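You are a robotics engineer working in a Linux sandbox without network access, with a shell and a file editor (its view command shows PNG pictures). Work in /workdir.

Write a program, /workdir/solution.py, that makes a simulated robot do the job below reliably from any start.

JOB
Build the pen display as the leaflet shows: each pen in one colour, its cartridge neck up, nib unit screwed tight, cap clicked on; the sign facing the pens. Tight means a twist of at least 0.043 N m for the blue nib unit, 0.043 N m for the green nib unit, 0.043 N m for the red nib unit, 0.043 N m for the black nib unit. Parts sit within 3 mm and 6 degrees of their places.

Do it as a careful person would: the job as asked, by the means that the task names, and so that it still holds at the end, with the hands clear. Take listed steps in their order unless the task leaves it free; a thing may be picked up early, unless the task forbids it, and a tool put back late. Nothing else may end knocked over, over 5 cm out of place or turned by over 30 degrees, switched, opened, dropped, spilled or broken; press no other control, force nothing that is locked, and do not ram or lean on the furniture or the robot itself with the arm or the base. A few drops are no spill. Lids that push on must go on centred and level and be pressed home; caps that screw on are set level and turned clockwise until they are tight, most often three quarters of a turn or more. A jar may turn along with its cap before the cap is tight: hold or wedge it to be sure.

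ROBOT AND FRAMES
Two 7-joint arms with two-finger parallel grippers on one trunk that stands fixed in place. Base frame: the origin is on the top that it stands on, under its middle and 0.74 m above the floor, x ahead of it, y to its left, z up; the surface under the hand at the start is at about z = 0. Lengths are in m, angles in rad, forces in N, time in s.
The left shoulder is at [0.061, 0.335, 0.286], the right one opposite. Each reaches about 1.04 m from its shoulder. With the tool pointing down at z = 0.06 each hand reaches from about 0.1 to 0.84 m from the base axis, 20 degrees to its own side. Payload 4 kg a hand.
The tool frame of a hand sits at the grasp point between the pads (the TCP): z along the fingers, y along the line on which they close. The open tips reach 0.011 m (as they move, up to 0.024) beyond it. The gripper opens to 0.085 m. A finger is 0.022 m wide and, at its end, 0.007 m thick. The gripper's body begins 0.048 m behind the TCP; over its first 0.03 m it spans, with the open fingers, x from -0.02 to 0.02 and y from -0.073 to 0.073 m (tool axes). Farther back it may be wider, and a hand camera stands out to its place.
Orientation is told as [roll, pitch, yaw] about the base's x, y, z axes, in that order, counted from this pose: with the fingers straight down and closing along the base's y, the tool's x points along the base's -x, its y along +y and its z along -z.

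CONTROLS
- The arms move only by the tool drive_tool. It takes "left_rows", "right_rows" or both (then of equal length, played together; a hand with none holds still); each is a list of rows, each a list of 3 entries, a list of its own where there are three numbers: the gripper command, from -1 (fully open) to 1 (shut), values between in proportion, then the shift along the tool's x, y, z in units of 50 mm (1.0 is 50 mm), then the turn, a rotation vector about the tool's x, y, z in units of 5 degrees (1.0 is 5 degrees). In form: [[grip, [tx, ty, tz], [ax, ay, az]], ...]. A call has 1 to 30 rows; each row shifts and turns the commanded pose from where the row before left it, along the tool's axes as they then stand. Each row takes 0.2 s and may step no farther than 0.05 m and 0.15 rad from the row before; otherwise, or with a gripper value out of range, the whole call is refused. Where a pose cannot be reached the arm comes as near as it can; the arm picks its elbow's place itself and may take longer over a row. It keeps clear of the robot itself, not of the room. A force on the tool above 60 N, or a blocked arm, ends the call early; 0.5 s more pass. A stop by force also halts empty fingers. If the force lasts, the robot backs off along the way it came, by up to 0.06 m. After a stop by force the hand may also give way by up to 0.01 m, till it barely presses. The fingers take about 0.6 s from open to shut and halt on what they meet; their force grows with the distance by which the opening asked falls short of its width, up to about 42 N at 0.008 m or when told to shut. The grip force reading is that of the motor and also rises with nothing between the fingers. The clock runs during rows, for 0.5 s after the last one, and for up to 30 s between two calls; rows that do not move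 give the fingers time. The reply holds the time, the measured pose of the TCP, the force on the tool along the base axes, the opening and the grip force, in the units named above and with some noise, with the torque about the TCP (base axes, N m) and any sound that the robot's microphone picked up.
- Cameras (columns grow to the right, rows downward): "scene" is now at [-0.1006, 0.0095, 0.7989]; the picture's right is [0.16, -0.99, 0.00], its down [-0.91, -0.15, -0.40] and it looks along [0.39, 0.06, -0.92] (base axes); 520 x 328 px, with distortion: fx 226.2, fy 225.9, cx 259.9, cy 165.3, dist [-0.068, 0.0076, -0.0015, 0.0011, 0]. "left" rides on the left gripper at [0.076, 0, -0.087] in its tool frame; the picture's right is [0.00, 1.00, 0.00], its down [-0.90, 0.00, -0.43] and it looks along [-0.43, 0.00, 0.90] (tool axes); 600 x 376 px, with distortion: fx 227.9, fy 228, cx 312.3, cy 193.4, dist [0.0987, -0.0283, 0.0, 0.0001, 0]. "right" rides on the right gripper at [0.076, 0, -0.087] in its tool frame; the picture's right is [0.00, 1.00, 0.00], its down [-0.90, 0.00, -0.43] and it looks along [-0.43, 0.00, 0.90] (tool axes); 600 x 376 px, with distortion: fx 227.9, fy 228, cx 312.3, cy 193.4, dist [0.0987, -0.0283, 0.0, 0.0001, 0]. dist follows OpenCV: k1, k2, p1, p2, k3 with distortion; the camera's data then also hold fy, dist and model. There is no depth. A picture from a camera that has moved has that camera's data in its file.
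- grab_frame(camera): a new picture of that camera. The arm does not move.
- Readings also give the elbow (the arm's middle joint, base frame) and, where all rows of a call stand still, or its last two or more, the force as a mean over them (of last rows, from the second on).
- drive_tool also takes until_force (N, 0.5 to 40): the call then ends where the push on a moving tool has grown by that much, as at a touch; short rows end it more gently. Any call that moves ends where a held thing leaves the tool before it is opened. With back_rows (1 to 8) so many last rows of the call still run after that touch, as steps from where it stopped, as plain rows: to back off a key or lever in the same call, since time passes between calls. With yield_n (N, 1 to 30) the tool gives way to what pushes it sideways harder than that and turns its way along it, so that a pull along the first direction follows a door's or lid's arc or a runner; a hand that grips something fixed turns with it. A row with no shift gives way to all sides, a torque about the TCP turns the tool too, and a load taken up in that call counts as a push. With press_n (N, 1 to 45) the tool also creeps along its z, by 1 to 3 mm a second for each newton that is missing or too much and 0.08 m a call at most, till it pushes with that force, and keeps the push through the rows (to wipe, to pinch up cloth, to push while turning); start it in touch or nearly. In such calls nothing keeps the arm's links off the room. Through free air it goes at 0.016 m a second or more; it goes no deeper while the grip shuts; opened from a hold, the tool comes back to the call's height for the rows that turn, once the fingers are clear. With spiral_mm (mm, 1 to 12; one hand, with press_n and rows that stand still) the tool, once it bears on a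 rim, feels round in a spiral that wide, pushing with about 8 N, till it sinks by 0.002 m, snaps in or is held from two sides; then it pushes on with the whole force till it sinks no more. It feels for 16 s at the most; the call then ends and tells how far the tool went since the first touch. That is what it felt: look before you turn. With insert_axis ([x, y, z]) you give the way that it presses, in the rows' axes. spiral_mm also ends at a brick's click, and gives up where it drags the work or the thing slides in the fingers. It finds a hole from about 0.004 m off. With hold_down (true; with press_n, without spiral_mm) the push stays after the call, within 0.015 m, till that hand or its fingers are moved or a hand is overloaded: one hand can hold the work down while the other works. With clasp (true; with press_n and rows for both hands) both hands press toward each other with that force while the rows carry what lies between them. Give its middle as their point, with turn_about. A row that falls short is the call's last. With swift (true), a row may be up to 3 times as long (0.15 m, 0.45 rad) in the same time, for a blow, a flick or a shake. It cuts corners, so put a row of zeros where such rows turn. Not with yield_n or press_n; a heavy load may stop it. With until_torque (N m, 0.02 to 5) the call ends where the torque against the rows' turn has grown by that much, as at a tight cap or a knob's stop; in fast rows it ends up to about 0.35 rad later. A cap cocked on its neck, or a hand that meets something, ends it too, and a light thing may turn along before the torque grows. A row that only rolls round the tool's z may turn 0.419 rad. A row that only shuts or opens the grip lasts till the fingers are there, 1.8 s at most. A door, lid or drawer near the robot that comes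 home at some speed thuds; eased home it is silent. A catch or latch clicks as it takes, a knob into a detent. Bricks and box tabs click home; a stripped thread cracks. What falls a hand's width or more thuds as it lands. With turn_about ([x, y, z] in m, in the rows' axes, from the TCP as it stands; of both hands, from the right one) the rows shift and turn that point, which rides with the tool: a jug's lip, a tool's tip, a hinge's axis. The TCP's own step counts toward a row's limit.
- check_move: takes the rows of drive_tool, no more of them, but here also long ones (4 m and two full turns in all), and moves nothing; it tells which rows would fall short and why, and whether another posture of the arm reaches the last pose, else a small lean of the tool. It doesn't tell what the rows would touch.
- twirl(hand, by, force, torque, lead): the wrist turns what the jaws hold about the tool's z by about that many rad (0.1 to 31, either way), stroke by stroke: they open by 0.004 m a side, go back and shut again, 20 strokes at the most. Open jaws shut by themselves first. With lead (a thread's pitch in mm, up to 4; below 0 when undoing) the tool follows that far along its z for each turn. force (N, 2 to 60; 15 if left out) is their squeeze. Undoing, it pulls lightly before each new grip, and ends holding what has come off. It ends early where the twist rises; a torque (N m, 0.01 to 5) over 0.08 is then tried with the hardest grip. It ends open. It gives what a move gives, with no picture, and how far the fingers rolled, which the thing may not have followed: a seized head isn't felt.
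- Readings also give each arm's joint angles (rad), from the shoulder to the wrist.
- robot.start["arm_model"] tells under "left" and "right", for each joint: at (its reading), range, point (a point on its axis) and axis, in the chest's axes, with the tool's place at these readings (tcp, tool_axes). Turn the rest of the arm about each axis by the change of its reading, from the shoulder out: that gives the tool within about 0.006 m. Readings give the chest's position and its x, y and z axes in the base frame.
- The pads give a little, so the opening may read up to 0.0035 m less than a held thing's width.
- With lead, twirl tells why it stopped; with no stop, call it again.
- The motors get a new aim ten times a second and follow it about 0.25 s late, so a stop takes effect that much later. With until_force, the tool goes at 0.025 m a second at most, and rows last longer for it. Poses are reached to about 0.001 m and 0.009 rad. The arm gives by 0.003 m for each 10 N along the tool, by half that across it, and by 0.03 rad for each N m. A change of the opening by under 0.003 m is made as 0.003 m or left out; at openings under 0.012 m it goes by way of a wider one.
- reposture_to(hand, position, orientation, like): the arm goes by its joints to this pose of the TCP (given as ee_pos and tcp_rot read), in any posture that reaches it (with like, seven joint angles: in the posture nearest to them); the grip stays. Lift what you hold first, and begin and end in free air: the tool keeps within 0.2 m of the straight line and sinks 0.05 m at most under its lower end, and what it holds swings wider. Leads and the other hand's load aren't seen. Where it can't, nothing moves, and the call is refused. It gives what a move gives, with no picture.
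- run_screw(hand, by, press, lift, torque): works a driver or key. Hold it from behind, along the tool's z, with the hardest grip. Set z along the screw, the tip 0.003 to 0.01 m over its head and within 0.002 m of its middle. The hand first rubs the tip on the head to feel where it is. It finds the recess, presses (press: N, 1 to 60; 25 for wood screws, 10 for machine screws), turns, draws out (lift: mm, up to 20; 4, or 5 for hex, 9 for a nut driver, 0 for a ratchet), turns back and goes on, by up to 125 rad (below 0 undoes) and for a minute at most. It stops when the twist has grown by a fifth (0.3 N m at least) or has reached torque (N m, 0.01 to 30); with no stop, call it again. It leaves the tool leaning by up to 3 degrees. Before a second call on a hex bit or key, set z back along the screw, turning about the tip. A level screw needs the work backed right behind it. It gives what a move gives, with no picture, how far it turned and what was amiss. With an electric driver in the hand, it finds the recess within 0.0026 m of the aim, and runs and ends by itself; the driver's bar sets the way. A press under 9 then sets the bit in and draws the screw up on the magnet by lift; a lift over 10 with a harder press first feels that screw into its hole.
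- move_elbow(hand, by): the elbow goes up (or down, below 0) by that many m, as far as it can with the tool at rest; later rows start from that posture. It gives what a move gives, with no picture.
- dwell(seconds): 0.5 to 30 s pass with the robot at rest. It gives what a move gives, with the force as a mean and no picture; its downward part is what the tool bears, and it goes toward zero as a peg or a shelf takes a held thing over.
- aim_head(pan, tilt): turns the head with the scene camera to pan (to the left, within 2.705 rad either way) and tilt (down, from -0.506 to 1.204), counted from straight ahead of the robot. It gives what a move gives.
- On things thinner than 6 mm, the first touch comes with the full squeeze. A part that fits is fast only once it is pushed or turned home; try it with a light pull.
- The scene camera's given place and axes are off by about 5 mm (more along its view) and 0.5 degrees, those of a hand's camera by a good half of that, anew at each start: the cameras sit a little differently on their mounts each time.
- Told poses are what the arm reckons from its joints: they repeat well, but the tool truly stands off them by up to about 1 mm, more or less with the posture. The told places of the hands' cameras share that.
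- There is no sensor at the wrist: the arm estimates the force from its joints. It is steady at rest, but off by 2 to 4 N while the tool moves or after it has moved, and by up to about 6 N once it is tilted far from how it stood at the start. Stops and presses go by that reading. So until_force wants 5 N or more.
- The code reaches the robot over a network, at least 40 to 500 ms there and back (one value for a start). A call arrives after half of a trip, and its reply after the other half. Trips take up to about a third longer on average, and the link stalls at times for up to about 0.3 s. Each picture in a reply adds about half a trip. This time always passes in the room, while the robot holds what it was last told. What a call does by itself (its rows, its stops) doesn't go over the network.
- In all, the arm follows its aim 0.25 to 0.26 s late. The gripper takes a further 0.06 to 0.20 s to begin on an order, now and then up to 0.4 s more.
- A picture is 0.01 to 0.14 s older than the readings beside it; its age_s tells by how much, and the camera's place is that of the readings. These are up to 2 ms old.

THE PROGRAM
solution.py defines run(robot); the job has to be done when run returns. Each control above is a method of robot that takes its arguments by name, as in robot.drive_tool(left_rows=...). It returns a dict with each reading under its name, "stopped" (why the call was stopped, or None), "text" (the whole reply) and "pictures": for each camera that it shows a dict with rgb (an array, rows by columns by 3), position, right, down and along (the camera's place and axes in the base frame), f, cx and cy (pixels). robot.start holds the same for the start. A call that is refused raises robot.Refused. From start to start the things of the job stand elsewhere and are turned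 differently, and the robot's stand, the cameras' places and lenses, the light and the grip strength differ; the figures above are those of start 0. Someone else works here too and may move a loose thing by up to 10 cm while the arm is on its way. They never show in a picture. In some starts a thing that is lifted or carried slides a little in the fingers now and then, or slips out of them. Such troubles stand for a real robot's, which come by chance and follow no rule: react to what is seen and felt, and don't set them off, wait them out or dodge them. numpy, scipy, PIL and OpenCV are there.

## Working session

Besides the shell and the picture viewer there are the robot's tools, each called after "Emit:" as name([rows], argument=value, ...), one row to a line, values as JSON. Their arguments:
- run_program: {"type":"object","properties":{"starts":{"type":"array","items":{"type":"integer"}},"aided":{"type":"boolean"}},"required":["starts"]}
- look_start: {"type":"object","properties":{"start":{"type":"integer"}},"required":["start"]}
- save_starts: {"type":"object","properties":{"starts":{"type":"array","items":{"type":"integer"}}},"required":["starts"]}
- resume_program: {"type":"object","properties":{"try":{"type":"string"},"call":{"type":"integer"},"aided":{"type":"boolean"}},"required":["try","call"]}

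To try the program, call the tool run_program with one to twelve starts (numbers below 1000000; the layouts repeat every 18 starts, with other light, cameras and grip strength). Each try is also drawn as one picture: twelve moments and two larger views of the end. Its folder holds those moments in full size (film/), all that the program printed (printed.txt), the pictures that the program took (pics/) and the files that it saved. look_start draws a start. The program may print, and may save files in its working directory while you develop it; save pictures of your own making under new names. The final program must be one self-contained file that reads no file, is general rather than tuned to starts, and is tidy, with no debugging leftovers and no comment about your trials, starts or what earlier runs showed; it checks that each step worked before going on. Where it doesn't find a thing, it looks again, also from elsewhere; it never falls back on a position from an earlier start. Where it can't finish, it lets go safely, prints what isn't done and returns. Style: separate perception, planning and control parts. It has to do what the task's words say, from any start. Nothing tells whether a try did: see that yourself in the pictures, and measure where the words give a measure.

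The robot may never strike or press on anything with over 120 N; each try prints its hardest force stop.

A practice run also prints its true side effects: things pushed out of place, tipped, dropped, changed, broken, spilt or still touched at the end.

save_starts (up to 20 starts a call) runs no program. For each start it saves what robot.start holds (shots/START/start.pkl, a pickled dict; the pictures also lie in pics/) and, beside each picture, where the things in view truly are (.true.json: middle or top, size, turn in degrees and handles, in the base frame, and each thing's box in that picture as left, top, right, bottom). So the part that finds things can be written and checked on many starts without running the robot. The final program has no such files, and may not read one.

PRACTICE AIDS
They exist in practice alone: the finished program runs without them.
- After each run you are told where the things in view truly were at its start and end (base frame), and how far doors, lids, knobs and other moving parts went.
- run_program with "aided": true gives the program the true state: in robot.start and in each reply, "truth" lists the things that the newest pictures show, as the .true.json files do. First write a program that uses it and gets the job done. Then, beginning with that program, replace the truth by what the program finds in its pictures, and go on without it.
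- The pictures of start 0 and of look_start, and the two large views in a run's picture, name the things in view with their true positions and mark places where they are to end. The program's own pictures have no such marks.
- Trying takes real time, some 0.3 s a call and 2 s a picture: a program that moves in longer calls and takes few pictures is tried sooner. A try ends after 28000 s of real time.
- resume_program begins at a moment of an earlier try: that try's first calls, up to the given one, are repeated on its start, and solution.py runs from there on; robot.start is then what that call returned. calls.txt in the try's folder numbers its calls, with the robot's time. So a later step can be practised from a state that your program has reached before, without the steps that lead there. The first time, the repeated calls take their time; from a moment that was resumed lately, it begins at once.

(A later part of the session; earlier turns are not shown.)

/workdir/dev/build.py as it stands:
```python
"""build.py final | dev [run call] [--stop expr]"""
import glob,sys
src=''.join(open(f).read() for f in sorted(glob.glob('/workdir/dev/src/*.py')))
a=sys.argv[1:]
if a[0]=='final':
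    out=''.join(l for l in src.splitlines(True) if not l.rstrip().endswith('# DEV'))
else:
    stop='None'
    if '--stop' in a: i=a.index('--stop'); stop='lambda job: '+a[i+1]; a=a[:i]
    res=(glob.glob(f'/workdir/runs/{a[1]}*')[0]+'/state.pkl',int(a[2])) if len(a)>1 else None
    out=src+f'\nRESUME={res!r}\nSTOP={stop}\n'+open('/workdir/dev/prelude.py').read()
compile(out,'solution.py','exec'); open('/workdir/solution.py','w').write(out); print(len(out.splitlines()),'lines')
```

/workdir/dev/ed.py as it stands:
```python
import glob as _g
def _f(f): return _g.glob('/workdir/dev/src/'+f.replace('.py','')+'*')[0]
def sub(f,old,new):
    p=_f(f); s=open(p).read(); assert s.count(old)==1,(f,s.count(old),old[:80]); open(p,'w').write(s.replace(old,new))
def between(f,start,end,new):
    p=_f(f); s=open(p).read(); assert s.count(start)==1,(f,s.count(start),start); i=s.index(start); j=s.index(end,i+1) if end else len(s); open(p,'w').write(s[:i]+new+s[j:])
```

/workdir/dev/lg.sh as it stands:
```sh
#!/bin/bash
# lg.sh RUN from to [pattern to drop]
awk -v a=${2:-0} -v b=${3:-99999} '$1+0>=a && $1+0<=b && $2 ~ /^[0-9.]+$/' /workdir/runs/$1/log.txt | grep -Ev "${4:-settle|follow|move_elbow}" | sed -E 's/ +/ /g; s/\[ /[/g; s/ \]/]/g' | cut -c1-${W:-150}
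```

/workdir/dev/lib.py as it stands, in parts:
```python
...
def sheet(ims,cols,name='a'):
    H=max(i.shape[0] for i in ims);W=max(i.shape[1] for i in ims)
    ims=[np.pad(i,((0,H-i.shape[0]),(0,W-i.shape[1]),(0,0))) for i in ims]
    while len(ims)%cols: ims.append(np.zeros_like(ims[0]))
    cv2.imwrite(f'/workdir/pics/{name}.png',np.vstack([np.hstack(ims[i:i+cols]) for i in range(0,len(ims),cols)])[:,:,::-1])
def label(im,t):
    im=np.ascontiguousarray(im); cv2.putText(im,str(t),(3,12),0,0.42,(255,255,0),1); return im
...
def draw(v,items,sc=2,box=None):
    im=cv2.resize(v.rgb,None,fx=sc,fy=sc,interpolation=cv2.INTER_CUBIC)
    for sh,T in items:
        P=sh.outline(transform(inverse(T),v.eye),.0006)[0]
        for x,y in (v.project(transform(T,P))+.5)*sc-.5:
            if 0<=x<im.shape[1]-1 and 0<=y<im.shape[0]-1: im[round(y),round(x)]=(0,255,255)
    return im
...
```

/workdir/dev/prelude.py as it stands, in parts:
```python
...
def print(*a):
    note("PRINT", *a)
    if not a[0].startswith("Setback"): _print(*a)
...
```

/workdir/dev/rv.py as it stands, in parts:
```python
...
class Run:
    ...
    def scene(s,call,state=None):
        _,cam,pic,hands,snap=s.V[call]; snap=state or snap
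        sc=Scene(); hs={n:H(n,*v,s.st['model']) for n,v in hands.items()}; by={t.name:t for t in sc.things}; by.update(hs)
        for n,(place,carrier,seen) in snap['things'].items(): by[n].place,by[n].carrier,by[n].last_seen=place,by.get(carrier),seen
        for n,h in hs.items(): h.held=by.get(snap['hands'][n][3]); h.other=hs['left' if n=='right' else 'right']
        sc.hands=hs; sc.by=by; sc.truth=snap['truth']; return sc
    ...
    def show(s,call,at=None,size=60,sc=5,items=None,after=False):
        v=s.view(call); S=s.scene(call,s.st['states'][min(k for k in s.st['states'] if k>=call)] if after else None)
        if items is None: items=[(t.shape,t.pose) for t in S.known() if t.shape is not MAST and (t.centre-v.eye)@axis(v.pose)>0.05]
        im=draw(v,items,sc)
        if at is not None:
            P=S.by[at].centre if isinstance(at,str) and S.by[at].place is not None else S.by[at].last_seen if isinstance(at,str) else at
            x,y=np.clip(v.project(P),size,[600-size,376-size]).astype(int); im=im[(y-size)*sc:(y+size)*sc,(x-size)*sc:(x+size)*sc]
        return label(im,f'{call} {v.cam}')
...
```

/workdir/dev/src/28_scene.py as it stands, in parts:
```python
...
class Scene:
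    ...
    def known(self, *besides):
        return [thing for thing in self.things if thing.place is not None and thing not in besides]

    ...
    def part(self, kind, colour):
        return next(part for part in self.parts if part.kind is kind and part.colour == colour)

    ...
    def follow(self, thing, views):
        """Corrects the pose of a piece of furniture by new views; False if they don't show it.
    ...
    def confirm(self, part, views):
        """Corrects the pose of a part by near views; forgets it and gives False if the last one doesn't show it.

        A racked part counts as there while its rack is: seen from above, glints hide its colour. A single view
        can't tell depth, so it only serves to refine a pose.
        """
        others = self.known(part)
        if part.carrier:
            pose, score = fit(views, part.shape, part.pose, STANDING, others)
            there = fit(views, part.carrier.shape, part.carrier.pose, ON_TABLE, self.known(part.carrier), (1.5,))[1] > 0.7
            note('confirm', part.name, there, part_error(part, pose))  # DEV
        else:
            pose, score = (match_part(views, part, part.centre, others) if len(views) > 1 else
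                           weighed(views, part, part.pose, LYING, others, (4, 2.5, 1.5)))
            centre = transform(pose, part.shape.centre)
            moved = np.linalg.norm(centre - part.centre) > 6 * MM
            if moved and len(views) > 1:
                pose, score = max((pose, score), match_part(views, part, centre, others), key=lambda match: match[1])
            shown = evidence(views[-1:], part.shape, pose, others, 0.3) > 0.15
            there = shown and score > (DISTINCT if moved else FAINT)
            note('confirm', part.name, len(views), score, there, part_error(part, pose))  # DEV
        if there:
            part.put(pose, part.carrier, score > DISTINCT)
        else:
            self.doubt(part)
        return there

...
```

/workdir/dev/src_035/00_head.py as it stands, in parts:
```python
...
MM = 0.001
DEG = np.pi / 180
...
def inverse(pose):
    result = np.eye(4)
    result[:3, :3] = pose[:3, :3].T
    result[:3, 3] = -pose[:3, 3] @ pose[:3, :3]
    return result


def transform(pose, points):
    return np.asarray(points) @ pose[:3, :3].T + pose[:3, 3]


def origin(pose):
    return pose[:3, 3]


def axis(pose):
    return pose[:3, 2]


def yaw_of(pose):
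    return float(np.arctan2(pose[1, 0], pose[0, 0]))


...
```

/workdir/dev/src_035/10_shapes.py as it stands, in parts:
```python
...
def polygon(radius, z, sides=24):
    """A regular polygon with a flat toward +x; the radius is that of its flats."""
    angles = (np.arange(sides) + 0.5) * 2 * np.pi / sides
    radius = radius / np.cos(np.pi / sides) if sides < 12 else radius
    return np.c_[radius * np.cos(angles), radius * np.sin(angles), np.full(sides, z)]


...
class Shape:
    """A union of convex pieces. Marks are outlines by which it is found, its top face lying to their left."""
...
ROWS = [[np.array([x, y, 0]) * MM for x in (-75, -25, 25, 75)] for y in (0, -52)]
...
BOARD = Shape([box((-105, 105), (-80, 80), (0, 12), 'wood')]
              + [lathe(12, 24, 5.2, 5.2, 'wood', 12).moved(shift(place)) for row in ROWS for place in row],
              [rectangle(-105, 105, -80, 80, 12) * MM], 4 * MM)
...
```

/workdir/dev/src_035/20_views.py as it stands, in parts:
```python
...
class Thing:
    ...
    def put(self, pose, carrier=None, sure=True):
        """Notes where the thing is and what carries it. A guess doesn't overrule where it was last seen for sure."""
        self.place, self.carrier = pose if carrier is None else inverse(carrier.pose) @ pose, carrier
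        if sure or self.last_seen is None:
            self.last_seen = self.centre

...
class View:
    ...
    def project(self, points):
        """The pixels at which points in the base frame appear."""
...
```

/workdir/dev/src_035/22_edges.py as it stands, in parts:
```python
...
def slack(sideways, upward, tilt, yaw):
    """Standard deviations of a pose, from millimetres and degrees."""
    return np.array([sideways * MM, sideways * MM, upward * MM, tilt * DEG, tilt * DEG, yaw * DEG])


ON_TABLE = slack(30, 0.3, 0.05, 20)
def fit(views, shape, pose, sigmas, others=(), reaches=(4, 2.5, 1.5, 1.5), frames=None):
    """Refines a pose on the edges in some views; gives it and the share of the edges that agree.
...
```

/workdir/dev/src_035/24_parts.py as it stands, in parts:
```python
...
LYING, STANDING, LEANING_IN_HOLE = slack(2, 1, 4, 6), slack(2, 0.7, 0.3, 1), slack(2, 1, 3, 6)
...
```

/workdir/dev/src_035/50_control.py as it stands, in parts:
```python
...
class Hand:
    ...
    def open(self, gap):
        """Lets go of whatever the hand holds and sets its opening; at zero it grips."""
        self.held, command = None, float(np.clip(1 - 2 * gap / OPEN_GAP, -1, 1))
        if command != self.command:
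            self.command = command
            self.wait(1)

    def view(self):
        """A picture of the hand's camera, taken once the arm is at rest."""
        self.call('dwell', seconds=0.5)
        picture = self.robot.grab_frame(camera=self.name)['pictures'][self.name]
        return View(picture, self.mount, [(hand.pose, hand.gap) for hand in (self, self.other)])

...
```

```bash
cd /workdir; python - <<'EOF'
exec(open('/workdir/dev/ed.py').read())
sub('28_scene', '''            there = fit(views, part.carrier.shape, part.carrier.pose, ON_TABLE, self.known(part.carrier), (1.5,))[1] > 0.7
''', '''            there = fit(views, holder.shape, holder.pose, ON_TABLE, self.known(holder), (1.5,))[1] > 0.7
''')
sub('28_scene', '''        if part.carrier:
            pose, score = fit(views, part.shape, part.pose, STANDING, others)''', '''        if holder := part.carrier:
            pose, score = fit(views, part.shape, part.pose, STANDING, others)''')
sub('28_scene', '''        A racked part counts as there while its rack is: seen from above, glints hide its colour. A single view
        can't tell depth, so it only serves to refine a pose.''', '''        A part in the rack or the stand counts as there while that is: seen from above, glints hide its colour.
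        A single view can't tell depth, so it only serves to refine a pose.''')
EOF
W=170 dev/lg.sh 035_start207 780 1000 xxxx; cat dev/rv.py; grep -n "^ *\(79[5-9]\|80[0-4]\|88[5-9]\|89[0-3]\|92[5-9]\|93[0-3]\|97[0-6]\)\b" runs/035_start207/calls.txt | cut -c1-200; grep -n " == " runs/035_start188/log.txt | tail
```

```text
 780 1415.3 settle [0.58 0.45 -0.58] [-0.23 -0.28 -0.23]
 781 1416.3 settle [-0.72 0.25 -0.28] [0.21 -0.23 -0.23]
 782 1417.4 settle [0.18 -0.65 0.52] [0.1 0.32 0.29]
 783 1418.5 settle [0.18 0.25 0.02] [-0.3 0.24 -0.17]
 785 1484.6 twirl 14.49 None 19.10 [0.98 0.15 1.61]
 786 1522.8 twirl 4.28 the twist at the wrist rose to the torque asked for 19.10 [0.88 -0.25 0.11]
 787 1534.1 twirl 0.04 the twist at the wrist rose to the torque asked for 19.10 [0.88 0.05 -0.09]
 788 1535.7 == green nib unit 1
 796 1563.9 follow peg board 0.99 [-0.37 0.49 -0.4]
 799 1567.7 settle [-0.57 -0.01 -0.34] [-0.11 0.11 0.09]
 800 1568.7 settle [0.63 -0.41 0.26] [0.4 -0.29 -0.32]
 801 1569.8 settle [-0.47 0.39 -0.74] [-0.23 -0.17 0.26]
 802 1570.9 settle [0.33 0.29 -0.04] [0.23 0.4 -0.32]
 803 1573.3 board right 26.90 [-30. 0.36 0.] [0. 0. 0.]
 823 1604.4 follow peg board 0.98 [-0.04 -0.56 -0.58]
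 823 1604.4 found green nib unit 0.63 at [384.12 -288.67 5.47] tilt 101
 823 1604.4 PRINT Setback: the peg board did not move.
 823 1604.4 == green nib unit 2
 831 1631.8 follow peg board 0.96 [0.12 0.79 -0.2]
 831 1631.8 found red cap 0.67 at [280.5 -201.79 21.24] tilt 89
 841 1645.3 follow peg board 0.95 [-0.16 -1.17 -0.14]
 841 1645.3 confirm green nib unit 2 0.26 True at [387. -291.25 9.99] tilt 106
 844 1650.3 take green nib unit right 4.97 2.26 3.18 28.20
 845 1651.4 settle [-0.22 0.41 0.27] [-0.1 -0.41 0.05]
 846 1652.7 settle [0.03 -0.49 0.07] [0.28 0.17 0.04]
 847 1653.8 settle [0.19 0.92 -0.14] [-0.23 -0.07 0.11]
 848 1654.8 settle [-0.41 -0.68 0.26] [-0.23 -0.07 0.05]
 850 1659.9 shut 0.00 17.20 [-0.06 -0.25 1.35]
 864 1681.8 ! right move_elbow ['right hand out of reach, approached as far as the arm can: row 1']
 872 1694.7 follow peg board 0.98 [-0.07 0.31 -0.63]
 872 1694.7 found green nib unit 0.56 at [384.02 -288.71 5.47] tilt 102
 872 1694.7 PRINT Setback: the fingers did not close on the green nib unit.
 872 1694.7 == green nib unit 3
 873 1702.3 ! left reposture_to []
 876 1710.4 ! right reposture_to []
 884 1739.7 follow peg board 1.00 [0.53 -0.31 -0.2]
 887 1743.9 settle [0.06 -0.21 -0.06] [0.11 -0. -0.03]
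 888 1744.9 settle [0.16 0.59 0.34] [-0. -0.11 -0.03]
 889 1746.0 settle [-0.84 -0.21 -0.76] [0.11 -0. -0.03]
 890 1747.1 settle [0.36 -0.21 0.24] [0.11 -0. -0.03]
 892 1751.2 board left 0.00 [-30. 0.35 0.] [0. 0. 0.]
 908 1779.8 ! right move_elbow ['right hand out of reach, approached as far as the arm can: row 1']
 914 1786.8 follow peg board 0.52 [-1.36 0.28 -0.45]
 914 1786.8 found purple ink bottle 0.72 at [343.56 -223.16 40.94] tilt 0
 914 1786.8 found blue cap 0.74 at [262.81 -318.82 21.72] tilt 90
 914 1786.8 found green nib unit 0.61 at [384.29 -288.5 5.52] tilt 101
 914 1786.8 PRINT Setback: the peg board did not move.
 914 1786.8 == green nib unit 4
 924 1824.6 follow peg board 0.59 [0.5 0.26 -0.14]
 924 1824.6 found black cap 0.67 at [210.79 -144.93 20.95] tilt 89
 927 1829.5 settle [0.15 0.19 0.33] [-0.29 0.23 0.02]
 928 1830.5 settle [-0.55 0.29 -0.27] [-0.11 -0.29 -0.09]
 929 1831.8 settle [0.05 -0.21 0.13] [0.4 -0.17 -0.03]
 930 1832.8 settle [0.25 0.19 -0.37] [-0.17 0.17 0.02]
 932 1836.7 board left 0.00 [-29.97 1.33 0.] [0. 0. 0.]
 938 1849.1 ! left move_elbow ['left hand out of reach, approached as far as the arm can: row 1']
 950 1869.2 ! right move_elbow ['right hand out of reach, approached as far as the arm can: row 1']
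 956 1876.2 follow peg board 0.93 [1. 3.23 -0.47]
 956 1876.2 found purple ink bottle 0.71 at [344.2 -229.25 40.93] tilt 0
 956 1876.2 found green nib unit 0.61 at [384.18 -288.54 5.44] tilt 101
 956 1876.2 PRINT Setback: the peg board did not move.
 956 1876.2 == green nib unit 5
 966 1910.0 follow peg board 0.96 [0.64 -0.35 -0.14]
 966 1910.0 found black cap 0.67 at [208.51 -158.07 20.23] tilt 91
 969 1914.9 settle [0.01 0.83 -0.53] [0.11 0.06 -0.09]
 970 1915.9 settle [0.11 -0.77 -1.13] [-0.17 0.11 0.26]
 971 1917.0 settle [-0.19 -0.07 0.77] [-0.34 0.11 -0.09]
 972 1918.0 settle [0.41 0.03 0.27] [0.29 -0.4 -0.09]
 975 1925.3 board left 10.50 [-29.99 0.66 0.] [-29.9 1. 0.2]
 981 1937.9 ! left move_elbow ['left hand out of reach, approached as far as the arm can: row 1']
 993 1957.8 ! right move_elbow ['right hand out of reach, approached as far as the arm can: row 1']
 999 1964.7 follow peg board 0.93 [-0.76 0.75 -0.47]
 999 1964.7 found green nib unit 0.61 at [384.23 -288.54 5.61] tilt 102
 999 1964.7 == green nib unit 6
"""run viewer helpers"""
exec(open('/workdir/dev/lib.py').read())
class H:
    def can_follow(s,p): return True
    def __init__(s,name,pose,gap,joints,model):
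        s.name,s.pose,s.gap,s.joints=name,pose,gap,joints; s.side=1 if name=='left' else -1; s.held=None
        s.arm=Arm(model['arm_model'][name],np.array(model['chest position'])); s.home=pose_along([.33,s.side*.3,.36],-Z,X)
class Run:
    def __init__(s,name):
        s.dir=f'/workdir/runs/{name}'; s.st=pickle.load(open(s.dir+'/state.pkl','rb')); s.V={v[0]:v for v in s.st['views']}
    def scene(s,call,state=None):
        _,cam,pic,hands,snap=s.V[call]; snap=state or snap
        sc=Scene(); hs={n:H(n,*v,s.st['model']) for n,v in hands.items()}; by={t.name:t for t in sc.things}; by.update(hs)
        for n,(place,carrier,seen) in snap['things'].items(): by[n].place,by[n].carrier,by[n].last_seen=place,by.get(carrier),seen
        for n,h in hs.items(): h.held=by.get(snap['hands'][n][3]); h.other=hs['left' if n=='right' else 'right']
        sc.hands=hs; sc.by=by; sc.truth=snap['truth']; return sc
    def view(s,call):
        _,cam,pic,hands,snap=s.V[call]
        F=sorted(glob.glob(s.dir+'/pics/*.png'),key=lambda f:int(os.path.basename(f).split('_')[0])); n0=os.path.basename(F[0]).split('_')[0]
        F=[f for f in F if not os.path.basename(f).startswith('000_')][-len(s.V):]; f=[F[sorted(s.V).index(call)]]; assert cam in f[0]
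        rgb=cv2.imread(f[0])[:,:,::-1].copy(); m=Mount(); m.correction,m.calibrated=s.st['views'][-1][4]['hands'][cam][:2]
        o='left' if cam=='right' else 'right'
        v=View({**pic,'rgb':rgb},m,[hands[cam][:2],hands[o][:2]]); v.rgb=rgb; v.cam=cam; v.call=call; return v
    def show(s,call,at=None,size=60,sc=5,items=None,after=False):
        v=s.view(call); S=s.scene(call,s.st['states'][min(k for k in s.st['states'] if k>=call)] if after else None)
        if items is None: items=[(t.shape,t.pose) for t in S.known() if t.shape is not MAST and (t.centre-v.eye)@axis(v.pose)>0.05]
        im=draw(v,items,sc)
        if at is not None:
            P=S.by[at].centre if isinstance(at,str) and S.by[at].place is not None else S.by[at].last_seen if isinstance(at,str) else at
            x,y=np.clip(v.project(P),size,[600-size,376-size]).astype(int); im=im[(y-size)*sc:(y+size)*sc,(x-size)*sc:(x+size)*sc]
        return label(im,f'{call} {v.cam}')
if __name__=='__main__' and len(sys.argv)>2 and sys.argv[0].endswith('rv.py'):
    r=Run(sys.argv[1]); at=None if sys.argv[2]=='-' else sys.argv[2]; calls=[int(a) for a in sys.argv[3:]]
    calls=[min(r.V,key=lambda k:(abs(k-c),k)) for c in calls]
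    sheet([r.show(c,at,sc=4,size=55) if at else r.show(c,sc=1 if len(calls)>4 else 2 if len(calls)<3 else 1) for c in calls],4 if at else 3 if len(calls)>2 else 1)
795:795 1563.9 s dwell
796:796 1564.2 s grab_frame
797:797 1565.2 s check_move
798:798 1566.5 s drive_tool
799:799 1567.7 s drive_tool
800:800 1568.7 s drive_tool
801:801 1569.8 s drive_tool
802:802 1570.9 s drive_tool
803:803 1573.3 s drive_tool
804:804 1575.0 s drive_tool
885:885 1741.0 s check_move
886:886 1742.7 s drive_tool
887:887 1743.9 s drive_tool
888:888 1744.9 s drive_tool
889:889 1746.0 s drive_tool
890:890 1747.1 s drive_tool
891:891 1749.7 s drive_tool
892:892 1751.2 s drive_tool
893:893 1752.4 s drive_tool
925:925 1826.6 s check_move
926:926 1828.2 s drive_tool
927:927 1829.5 s drive_tool
928:928 1830.5 s drive_tool
929:929 1831.8 s drive_tool
930:930 1832.8 s drive_tool
931:931 1835.2 s drive_tool
932:932 1836.7 s drive_tool
933:933 1838.5 s drive_tool
970:970 1915.9 s drive_tool
971:971 1917.0 s drive_tool
972:972 1918.0 s drive_tool
973:973 1920.7 s drive_tool
974:974 1922.1 s drive_tool
975:975 1925.3 s drive_tool
976:976 1926.6 s drive_tool
643:1370 2217.4 == purple ink bottle 1
651:1387 2245.3 == purple ink bottle 2
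658:1407 2273.2 == purple ink bottle 3
669:1433 2305.4 == orange ink bottle 1
678:1456 2340.7 == orange ink bottle 2
685:1476 2365.8 == orange ink bottle 3
697:1504 2398.7 == check 4
702:1517 2416.1 == teal sign 1
711:1532 2438.5 == teal sign 2
722:1554 2466.9 == check 3
```

```bash
cd /workdir; export OMP_NUM_THREADS=1 OPENBLAS_NUM_THREADS=1; python dev/build.py dev >/dev/null; cat > /tmp/v.py <<'EOF'
exec(open('/workdir/dev/rv.py').read().split("if __name__")[0])
r=Run('035_start207')
print([k for k in r.V if 780<k<1000])
ims=[]
for c in [k for k in r.V if 790<k<1000 and k in (796,841,884,908,914,924,956,966)]:
    ims.append(r.show(c,np.array([.30,-.24,.01]),size=130,sc=2))
sheet(ims[:6],3)
EOF
python /tmp/v.py
```

```text
[792, 796, 809, 813, 817, 823, 827, 831, 836, 841, 857, 861, 866, 872, 880, 884, 901, 905, 910, 914, 920, 924, 943, 947, 952, 956, 962, 966, 986, 990, 995, 999]
```

View /workdir/pics/a.png

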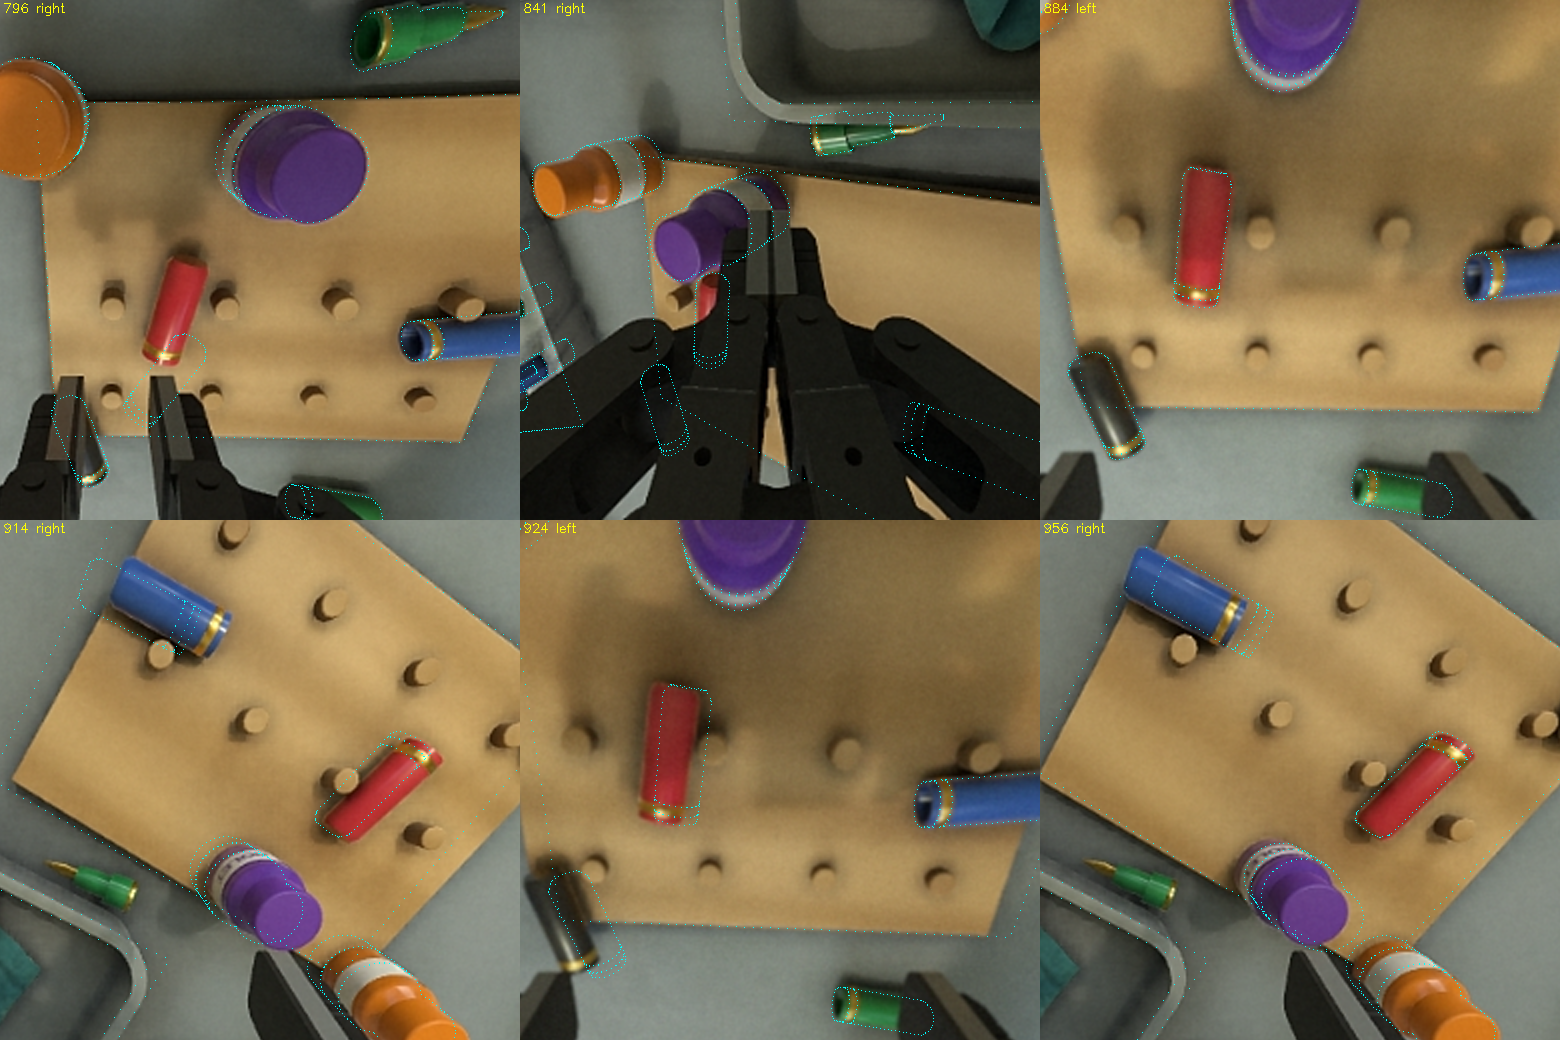

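```bash
cd /workdir; export OMP_NUM_THREADS=1 OPENBLAS_NUM_THREADS=1; cat > /tmp/v.py <<'EOF'
exec(open('/workdir/dev/rv.py').read().split("if __name__")[0])
r=Run('035_start207')
ims=[]
for c,name in ((796,'right'),(884,'left'),(924,'left'),(966,'left')):
    S=r.scene(c); h=S.hands[name]; v=r.view(c)
    S.follow(S.board,[v])
    loc=inverse(S.board.pose)@h.pose
    print(c,origin(loc)/MM, yaw_of(loc)/DEG, axis(loc), h.gap, origin(S.board.pose)/MM, yaw_of(S.board.pose)/DEG)
    items=[(Shape(BOARD.pieces),S.board.pose)]
    im=draw(v,items,3); ims.append(label(im[150:1000,300:1600],str(c)))
sheet(ims,2)
EOF
python /tmp/v.py; ls runs/035_start207; sed -n 1,165p dev/src/50_control.py
```

```text
796 [-74.09  -0.22 115.83] 90.90753703642525 [ 0. -0. -1.] 0.0191 [ 282.83 -248.36   -0.45] -90.81628458292403
884 [-25.03 -52.34 115.37] 90.73385222292106 [ 0.  0. -1.] 0.085 [ 282.91 -249.27   -0.18] -90.7105129935964
924 [-24.93 -52.35 115.67] 92.34981555519242 [-0. -0. -1.] 0.085 [ 281.49 -249.02   -0.45] -92.67029287774179
966 [-25.42 -52.64 115.85] 91.21465211256745 [-0. -0. -1.] 0.085 [ 283.75 -245.81    0.05] -91.30590589467718
calls.txt
film
film.png
log.txt
pics
printed.txt
solution.py
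state.pkl


# ======================================================================================================
# Control
# ======================================================================================================

TOOL_DOWN = np.diag([-1.0, 1, -1])
EMPTY_GAP = 1.2 * MM
ELBOW_UP = [0, 0.3, 0, 1.7, 0, 1.1, 0]


class Setback(Exception):
    """A step didn't work out. What is known is up to date, and the work can be taken up again from there."""


class Refusal(Setback):
    """The robot refused a call, and nothing has moved."""


class Hand:
    """One arm with its gripper and camera: its readings and its elementary moves."""

    def __init__(self, robot, readings, name):
        self.robot, self.readings, self.name = robot, readings, name
        self.side = 1 if name == 'left' else -1
        self.arm = Arm(readings['arm_model'][name], np.array(readings['chest position']))
        self.home = pose_along([0.33, self.side * 0.3, 0.36], -Z, X)
        self.parking = pose_along([0.27, self.side * 0.56, 0.36], -Z, heading(self.side * 30 * DEG))
        self.mount, self.command, self.held, self.other, self.heard = Mount(), -1.0, None, None, ''

    @property
    def pose(self):
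        pose = shift(self.readings[self.name + '_ee_pos'])
        pose[:3, :3] = Rotation.from_euler('xyz', self.readings[self.name + '_tcp_rot']).as_matrix() @ TOOL_DOWN
        return pose

    @property
    def joints(self):
        return np.array(self.readings[self.name + '_joint angles'])

    @property
    def gap(self):
        return float(np.clip(self.readings[self.name + '_finger_gap'], 0, OPEN_GAP))

    def call(self, control, **arguments):
        """Calls the robot, and notices if a part has left either hand meanwhile."""
        try:
            reply = getattr(self.robot, control)(**arguments)
        except self.robot.Refused as refused:
            raise Refusal(f'the robot refused a call ({refused})') from refused
        self.readings.update(reply)
        self.heard += str(reply.get('heard', ''))
        note_reply(self, control, reply)  # DEV
        for hand in (self, self.other):
            if (part := hand.held) and hand.gap < EMPTY_GAP:
                part.lose()
                hand.open(12 * MM)
                raise Setback(f'the {part.name} slipped out of the fingers')
        return reply

    def drive(self, rows, **options):
        return self.call('drive_tool', **{self.name + '_rows': rows}, **options)

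    def rows(self, poses):
        """The rows that lead from each of the poses to the next."""
        steps = [inverse(a) @ b for a, b in zip(poses, poses[1:])]
        return [[self.command, (origin(step) / 0.05).tolist(), (rotation_of(step) / (5 * DEG)).tolist()]
                for step in steps]

    def can_follow(self, poses):
        """Asks the robot whether the arm would reach all of these poses in turn."""
        poses = [self.pose] + poses[::-int(np.ceil(len(poses) / 30))][::-1]
        try:
            text = self.robot.check_move(**{self.name + '_rows': self.rows(poses)})['text']
        except self.robot.Refused:
            return False
        if 'fall short' in text: note('  ! check', text[:170])  # DEV
        return 'fall short' not in text

    def move(self, poses, **options):
        """Drives through the poses; gives the reason if the move was stopped on the way."""
        rows = self.rows([self.pose] + poses)
        for first in range(0, len(rows), 30):
            if stopped := self.drive(rows[first:first + 30], **options)['stopped']:
                return stopped
        return None

    def line(self, goal, step=0.03, **options):
        return self.move(interpolate(self.pose, goal, step), **options)

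    def off(self, goal):
        """How far the tool stands off a pose, a degree counting as a millimetre."""
        return max(distance(self.pose, goal), np.linalg.norm(rotation_of(inverse(goal) @ self.pose)) / DEG * MM)

    def above(self, pose):
        return origin(self.pose)[2] - origin(pose)[2]

    def settle(self, goal, way=-Z):
        """Comes up to a pose nearby in ever shorter moves the same way, which keeps the joints' friction the same."""
        start = self.pose
        for back, within in ((22 * MM, 6 * MM), (11 * MM, 6 * MM), (4 * MM, 6 * MM), (0, 3 * MM)):
            stop = shift(-way * back) @ goal
            if self.line(stop, 0.02, **({'until_force': 15} if back < 10 * MM else {})):
                self.line(shift(-way * 40 * MM) @ self.pose)
                raise Setback(f'the {self.name} hand met something')
            note('   settle', (origin(self.pose) - origin(goal) + way * back) / MM, rotation_of(self.pose @ inverse(goal)) / DEG)  # DEV
            if self.off(stop) > within:
                self.move(interpolate(self.pose, shift(-way * (22 * MM - back)) @ self.pose))
                self.line(start)
                raise Setback(f'the {self.name} hand fell short')

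    def feel(self, goal, force=6):
        """Goes slowly toward a pose; True if it touched something on the way."""
        return bool(self.line(goal, 2.5 * MM, until_force=force))

    def rise(self, height):
        self.line(shift(Z * height) @ self.pose, 0.02)

    def withdraw(self, length=STAND_OFF):
        """Draws the hand straight back along its fingers."""
        self.line(self.pose @ shift(-Z * length), 0.02)

    def wait(self, rows, **options):
        return self.drive([[self.command, [0, 0, 0], [0, 0, 0]]] * rows, **options)

    def open(self, gap):
        """Lets go of whatever the hand holds and sets its opening; at zero it grips."""
        self.held, command = None, float(np.clip(1 - 2 * gap / OPEN_GAP, -1, 1))
        if command != self.command:
            self.command = command
            self.wait(1)

    def view(self):
        """A picture of the hand's camera, taken once the arm is at rest."""
        self.call('dwell', seconds=0.5)
        picture = self.robot.grab_frame(camera=self.name)['pictures'][self.name]
        return View(picture, self.mount, [(hand.pose, hand.gap) for hand in (self, self.other)])

    def travel(self, goal, things, then=()):
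        """Goes to a pose on a way that is free of the things; False if there is none."""
        route = plan_route(self, goal, list(then), things)
        if route is None:
            return False
        if self.move(route) or self.off(goal) > 10 * MM:
            self.go_home()
            raise Setback(f'the {self.name} arm did not get where it was sent')
        if self.arm.lean(self.joints) > 0.5:
            self.call('move_elbow', hand=self.name, by=0.3)
        return True

    def reposture(self, pose):
        """Brings the arm by its joints to a pose in free air, in its usual posture; False if that is refused."""
        orientation = Rotation.from_matrix(pose[:3, :3] @ TOOL_DOWN).as_euler('xyz')
        try:
            self.call('reposture_to', hand=self.name, position=origin(pose).tolist(),
                      orientation=orientation.tolist(), like=ELBOW_UP)
        except Refusal:
            return False
        return True

    def go_home(self):
        """Brings the arm back to its usual place and posture, high over the table."""
        self.rise(max(0.3 - origin(self.pose)[2], 0.02))
        if not self.reposture(self.home):
            self.line(pose_along(origin(self.home), -Z, self.pose[:3, 0] + 0.1 * X))
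```

View /workdir/pics/a.png

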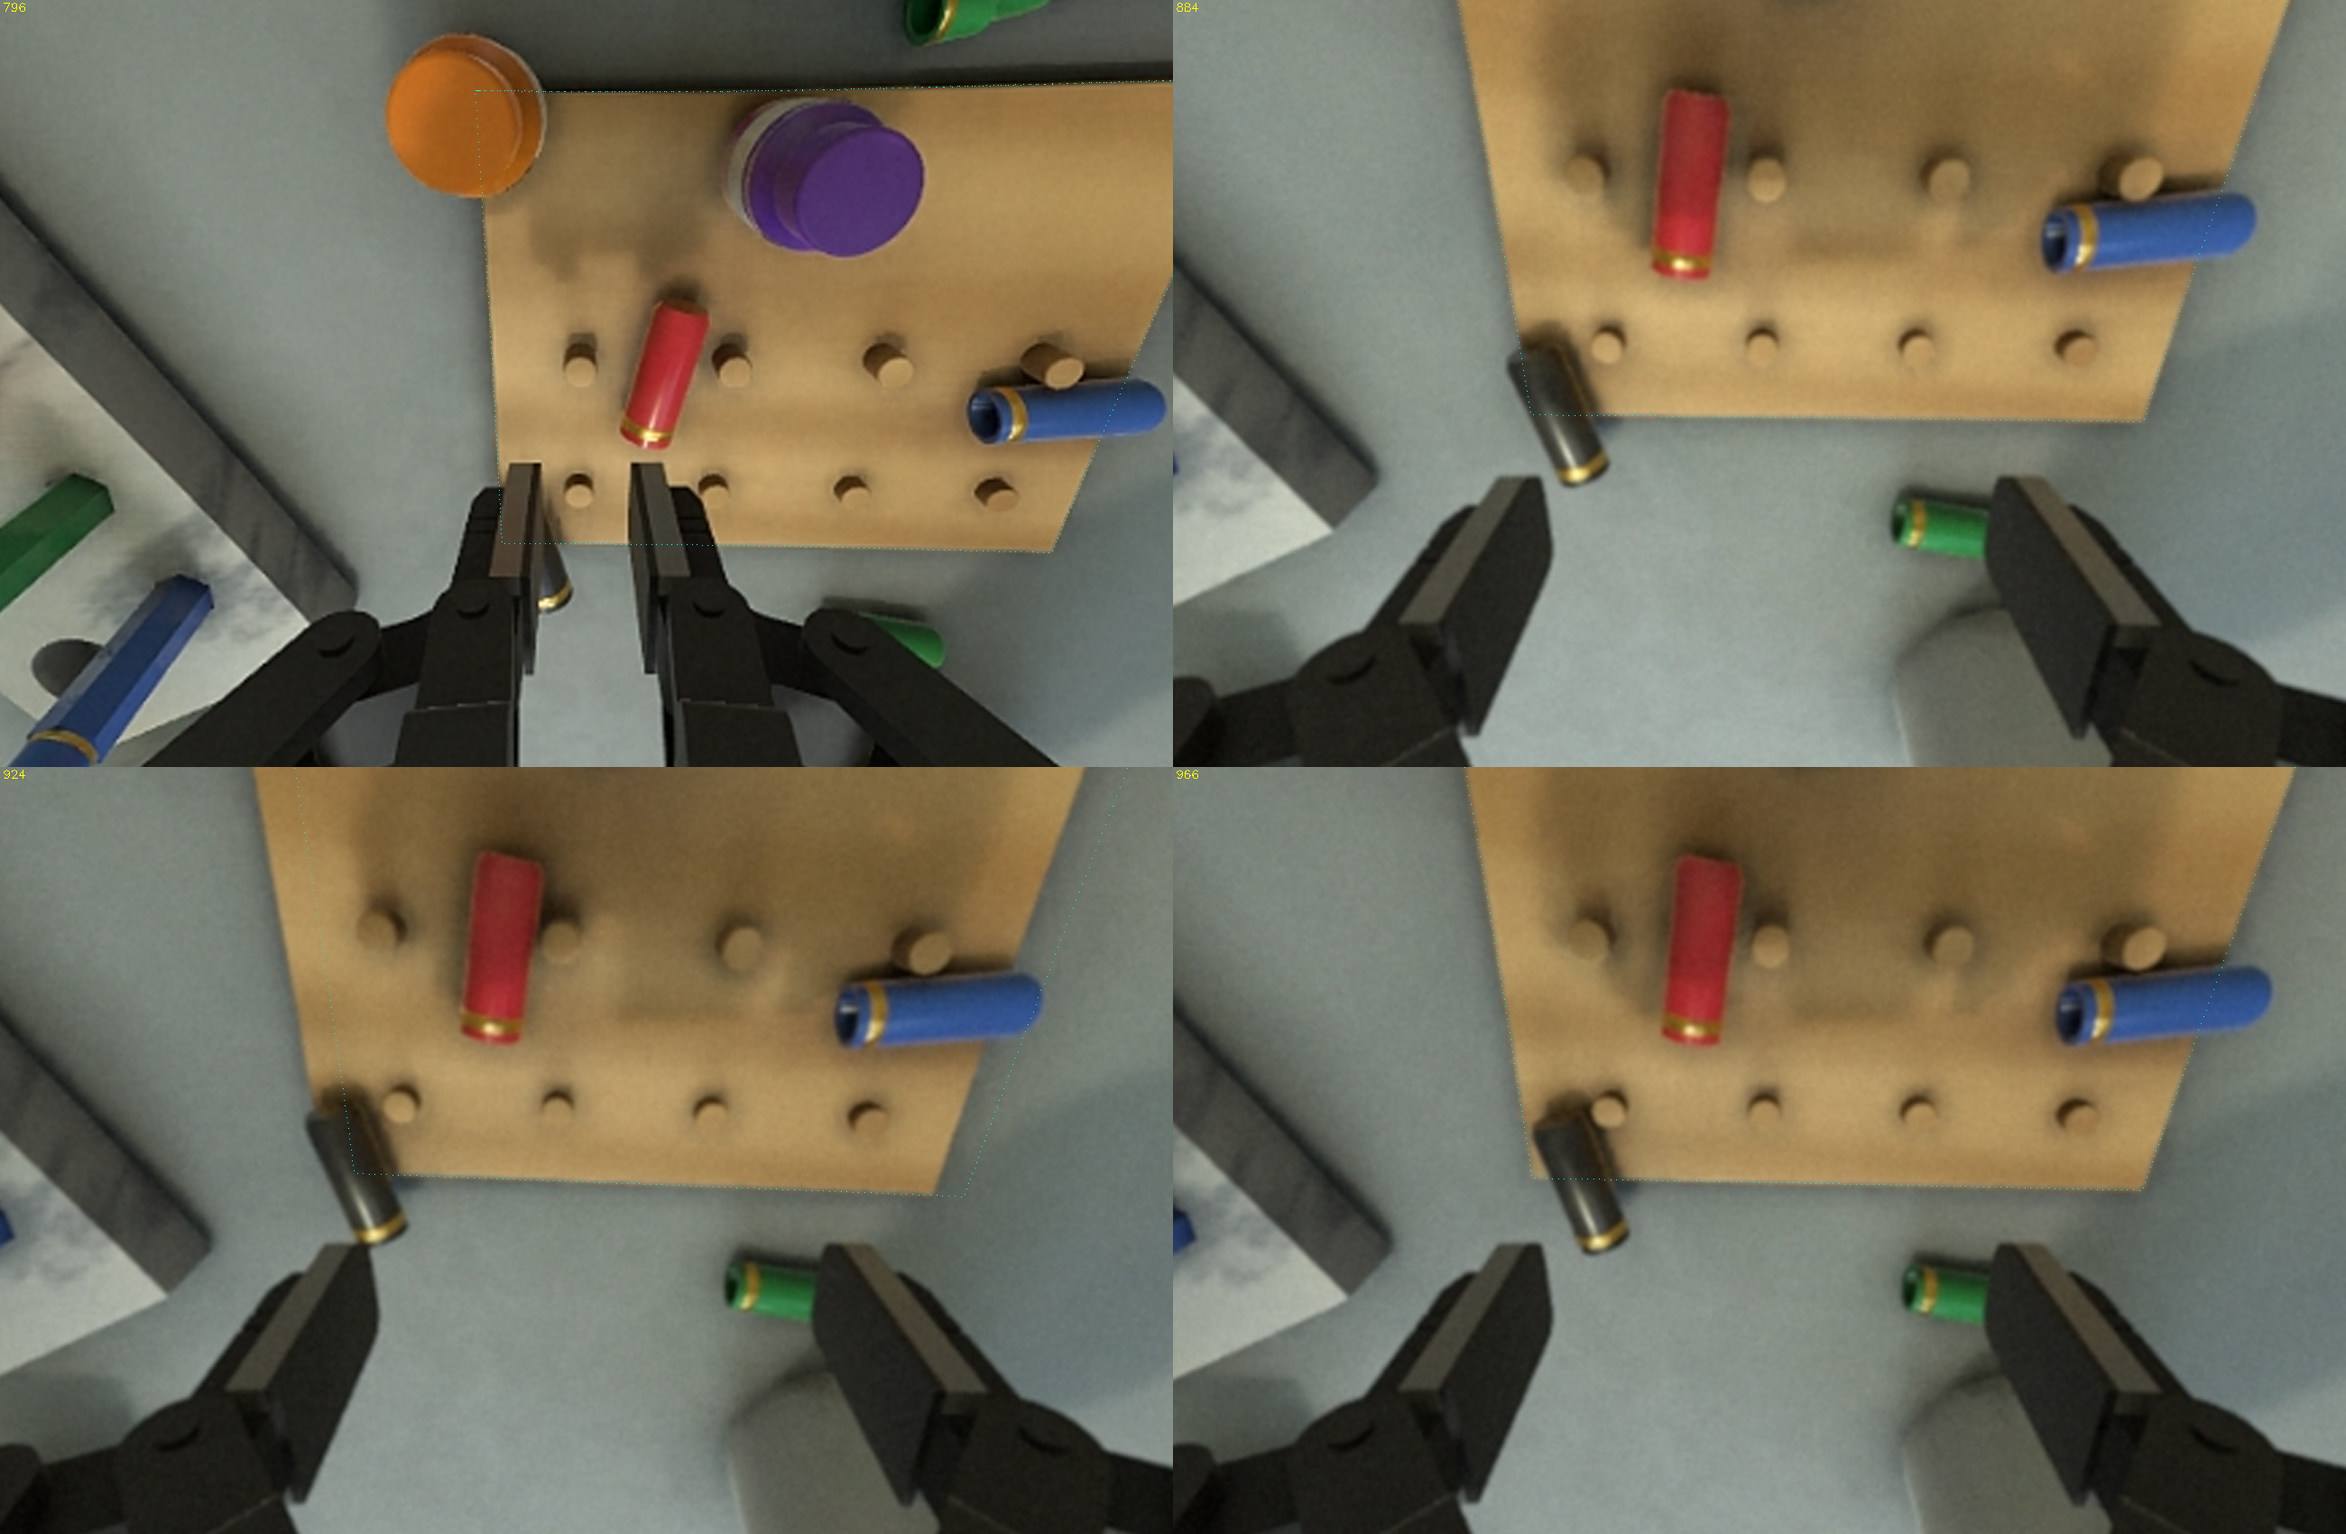

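```bash
cd /workdir; export OMP_NUM_THREADS=1 OPENBLAS_NUM_THREADS=1; grep -E "^ *[0-9]+ +[0-9.]+ board " runs/*/log.txt | cut -c1-140; cat > /tmp/v.py <<'EOF'
exec(open('/workdir/dev/rv.py').read().split("if __name__")[0])
r=Run('035_start207')
ims=[]
for c in (796,914,956):
    S=r.scene(c); v=r.view(c)
    S.board.put(fit([v],BOARD,S.board.pose,slack(15,1,0.3,3),[],(14,10,6,4,2,1.5))[0])
    for peg in (ROWS[0][2],ROWS[0][3],ROWS[1][2],ROWS[1][3]):
        sc=12; im=cv2.resize(v.rgb[:,:,::-1],None,fx=sc,fy=sc,interpolation=cv2.INTER_CUBIC)
        for z,col in ((12,(255,255,255)),(18,(0,0,255)),(24,(0,255,0))):
            for p in v.project(transform(S.board.pose,peg+polygon(5.2,z,24)*MM)): cv2.circle(im,tuple(np.int32((p+.5)*sc)),2,col,-1)
        x,y=np.int32(np.clip(v.project(transform(S.board.pose,peg+17*MM*Z)),16,[584,360]))
        ims.append(im[(y-16)*sc:(y+16)*sc,(x-16)*sc:(x+16)*sc])
cv2.imwrite('/workdir/pics/a.png',np.vstack([np.hstack(ims[i:i+4]) for i in (0,4,8)]))
EOF
python /tmp/v.py
```

```text
runs/021_start45/log.txt: 648 1173.3 board right 11.20 [ 21.11 -21.32   0.  ] [ 20.3 -21.   -0.2]
runs/021_start45/log.txt: 833 1613.8 board right 11.20 [-37.1   14.96   0.  ] [-36.9  14.5   0. ]
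runs/021_start45/log.txt: 867 1691.2 board right 11.20 [-22.84  19.45   0.  ] [-23.3  20.3   0. ]
runs/021_start46/log.txt: 744 1427.3 board right 11.30 [ -0.82 -29.99   0.  ] [ -0.8 -29.5   0.2]
runs/021_start55/log.txt: 756 1384.4 board right 11.20 [ 21.19 -21.24   0.  ] [ 21.7 -21.6   0.1]
runs/021_start56/log.txt: 693 1247.3 board right 11.20 [21.17 21.26  0.  ] [21.7 21.5 -0.1]
runs/021_start60/log.txt:1205 2229.1 board right 11.20 [21.19 21.23  0.  ] [21.7 21.7 -0.1]
runs/024_start109/log.txt:1549 2597.1 board right 11.20 [21.24 21.19  0.  ] [21.6 22.  -0.2]
runs/024_start113/log.txt:1412 2818.9 board right 11.20 [ 21.24 -21.18   0.  ] [ 21.  -20.7  -0.1]
runs/024_start114/log.txt:1145 1901.3 board right 11.20 [21.16 21.27  0.  ] [21.5 20.4  0.1]
runs/024_start117/log.txt: 818 1595.6 board right 10.80 [-30.     0.19   0.  ] [-29.5   1.    0.2]
runs/024_start117/log.txt:1221 2310.1 board right 11.20 [ 37.74 -13.26   0.  ] [ 37.9 -13.5   0. ]
runs/024_start118/log.txt: 791 1413.0 board right 11.30 [ -0.81 -29.99   0.  ] [ -0.2 -30.1   0. ]
runs/024_start123/log.txt:1229 2231.4 board left 11.20 [-30.    -0.01   0.  ] [-29.5   0.1  -0.1]
runs/024_start123/log.txt:1866 3312.2 board left 11.20 [-13.82 -37.54   0.  ] [-14.6 -37.6   0.3]
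runs/025_start109/log.txt: 784 1402.6 board right 11.20 [14.19 14.1   0.  ] [13.6 14.1  0. ]
runs/025_start123/log.txt:1308 2270.3 board left 11.20 [  0.04 -30.     0.  ] [ -0.4 -29.5   0.4]
runs/025_start137/log.txt: 624 1095.9 board right 10.80 [ 14.13 -14.15   0.  ] [ 15.  -14.1   0. ]
runs/026_start150/log.txt:1539 2530.9 board right 11.10 [21.24 21.18  0.  ] [21.2 20.2  0. ]
runs/026_start153/log.txt: 936 1653.1 board right 11.10 [-30.     0.02   0.  ] [-30.5  -0.2   0.2]
runs/026_start153/log.txt:1503 2615.6 board right 11.10 [ 37.87 -12.87   0.  ] [ 37.8 -14.   -0.1]
runs/026_start154/log.txt: 805 1555.8 board right 11.20 [ -0.74 -29.99   0.  ] [ -0.5 -30.4   0. ]
runs/026_start157/log.txt: 837 1548.9 board right 11.20 [ 21.17 -21.25   0.  ] [ 21.6 -21.   -0.1]
runs/026_start158/log.txt:1105 1978.7 board right 11.20 [ 0.02 30.    0.  ] [-0.9 30.6 -0.2]
runs/026_start161/log.txt:1272 2197.8 board right 11.20 [  0.01 -30.     0.  ] [  0.  -30.2   0.1]
runs/026_start163/log.txt: 881 1679.7 board right 11.30 [ 21.18 -21.24   0.  ] [ 21.4 -21.3   0.1]
runs/034_start164/log.txt: 883 1794.6 board right 11.10 [ 21.23 -21.19   0.  ] [ 21.3 -22.2   0.1]
runs/034_start168/log.txt:1269 2258.0 board right 11.10 [21.21 21.22  0.  ] [20.9 22.  -0.1]
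runs/034_start171/log.txt: 783 1311.6 board right 11.20 [-30.     0.07   0.  ] [-30.1   0.4   0.1]
runs/034_start171/log.txt:1225 2010.1 board right 11.20 [ 38.13 -12.08   0.  ] [ 37.2 -11.4  -0.3]
runs/034_start173/log.txt: 659 1149.2 board right 10.90 [ 14.14 -14.14   0.  ] [ 13.7 -13.5   0.3]
runs/034_start189/log.txt: 904 1769.5 board right 35.20 [-30.     0.05   0.  ] [0. 0. 0.]
runs/034_start189/log.txt: 936 1830.3 board right 10.80 [-30.     0.15   0.  ] [-30.    0.4  -0.2]
runs/034_start189/log.txt:1474 2805.0 board right 11.20 [ 37.67 -13.44   0.  ] [ 38.4 -12.7   0.1]
runs/035_start182/log.txt: 975 1591.2 board right 11.10 [21.27 21.15  0.  ] [21.6 21.9  0.1]
runs/035_start190/log.txt: 718 1261.1 board right 11.20 [ -0.83 -29.99   0.  ] [ -0.7 -29.1  -0.1]
runs/035_start191/log.txt: 653  980.7 board right 11.20 [ 14.13 -14.15   0.  ] [ 14.7 -14.4   0.1]
runs/035_start207/log.txt: 803 1573.3 board right 26.90 [-30.     0.36   0.  ] [0. 0. 0.]
runs/035_start207/log.txt: 892 1751.2 board left 0.00 [-30.     0.35   0.  ] [0. 0. 0.]
runs/035_start207/log.txt: 932 1836.7 board left 0.00 [-29.97   1.33   0.  ] [0. 0. 0.]
runs/035_start207/log.txt: 975 1925.3 board left 10.50 [-29.99   0.66   0.  ] [-29.9   1.    0.2]
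runs/035_start207/log.txt:1459 2828.9 board right 10.90 [39.99 -1.08  0.  ] [40.4 -1.5 -0.2]
runs/035_start207/log.txt:1550 2981.1 board right 11.30 [ 17.53 -24.35   0.  ] [ 16.7 -24.3  -0.4]
```

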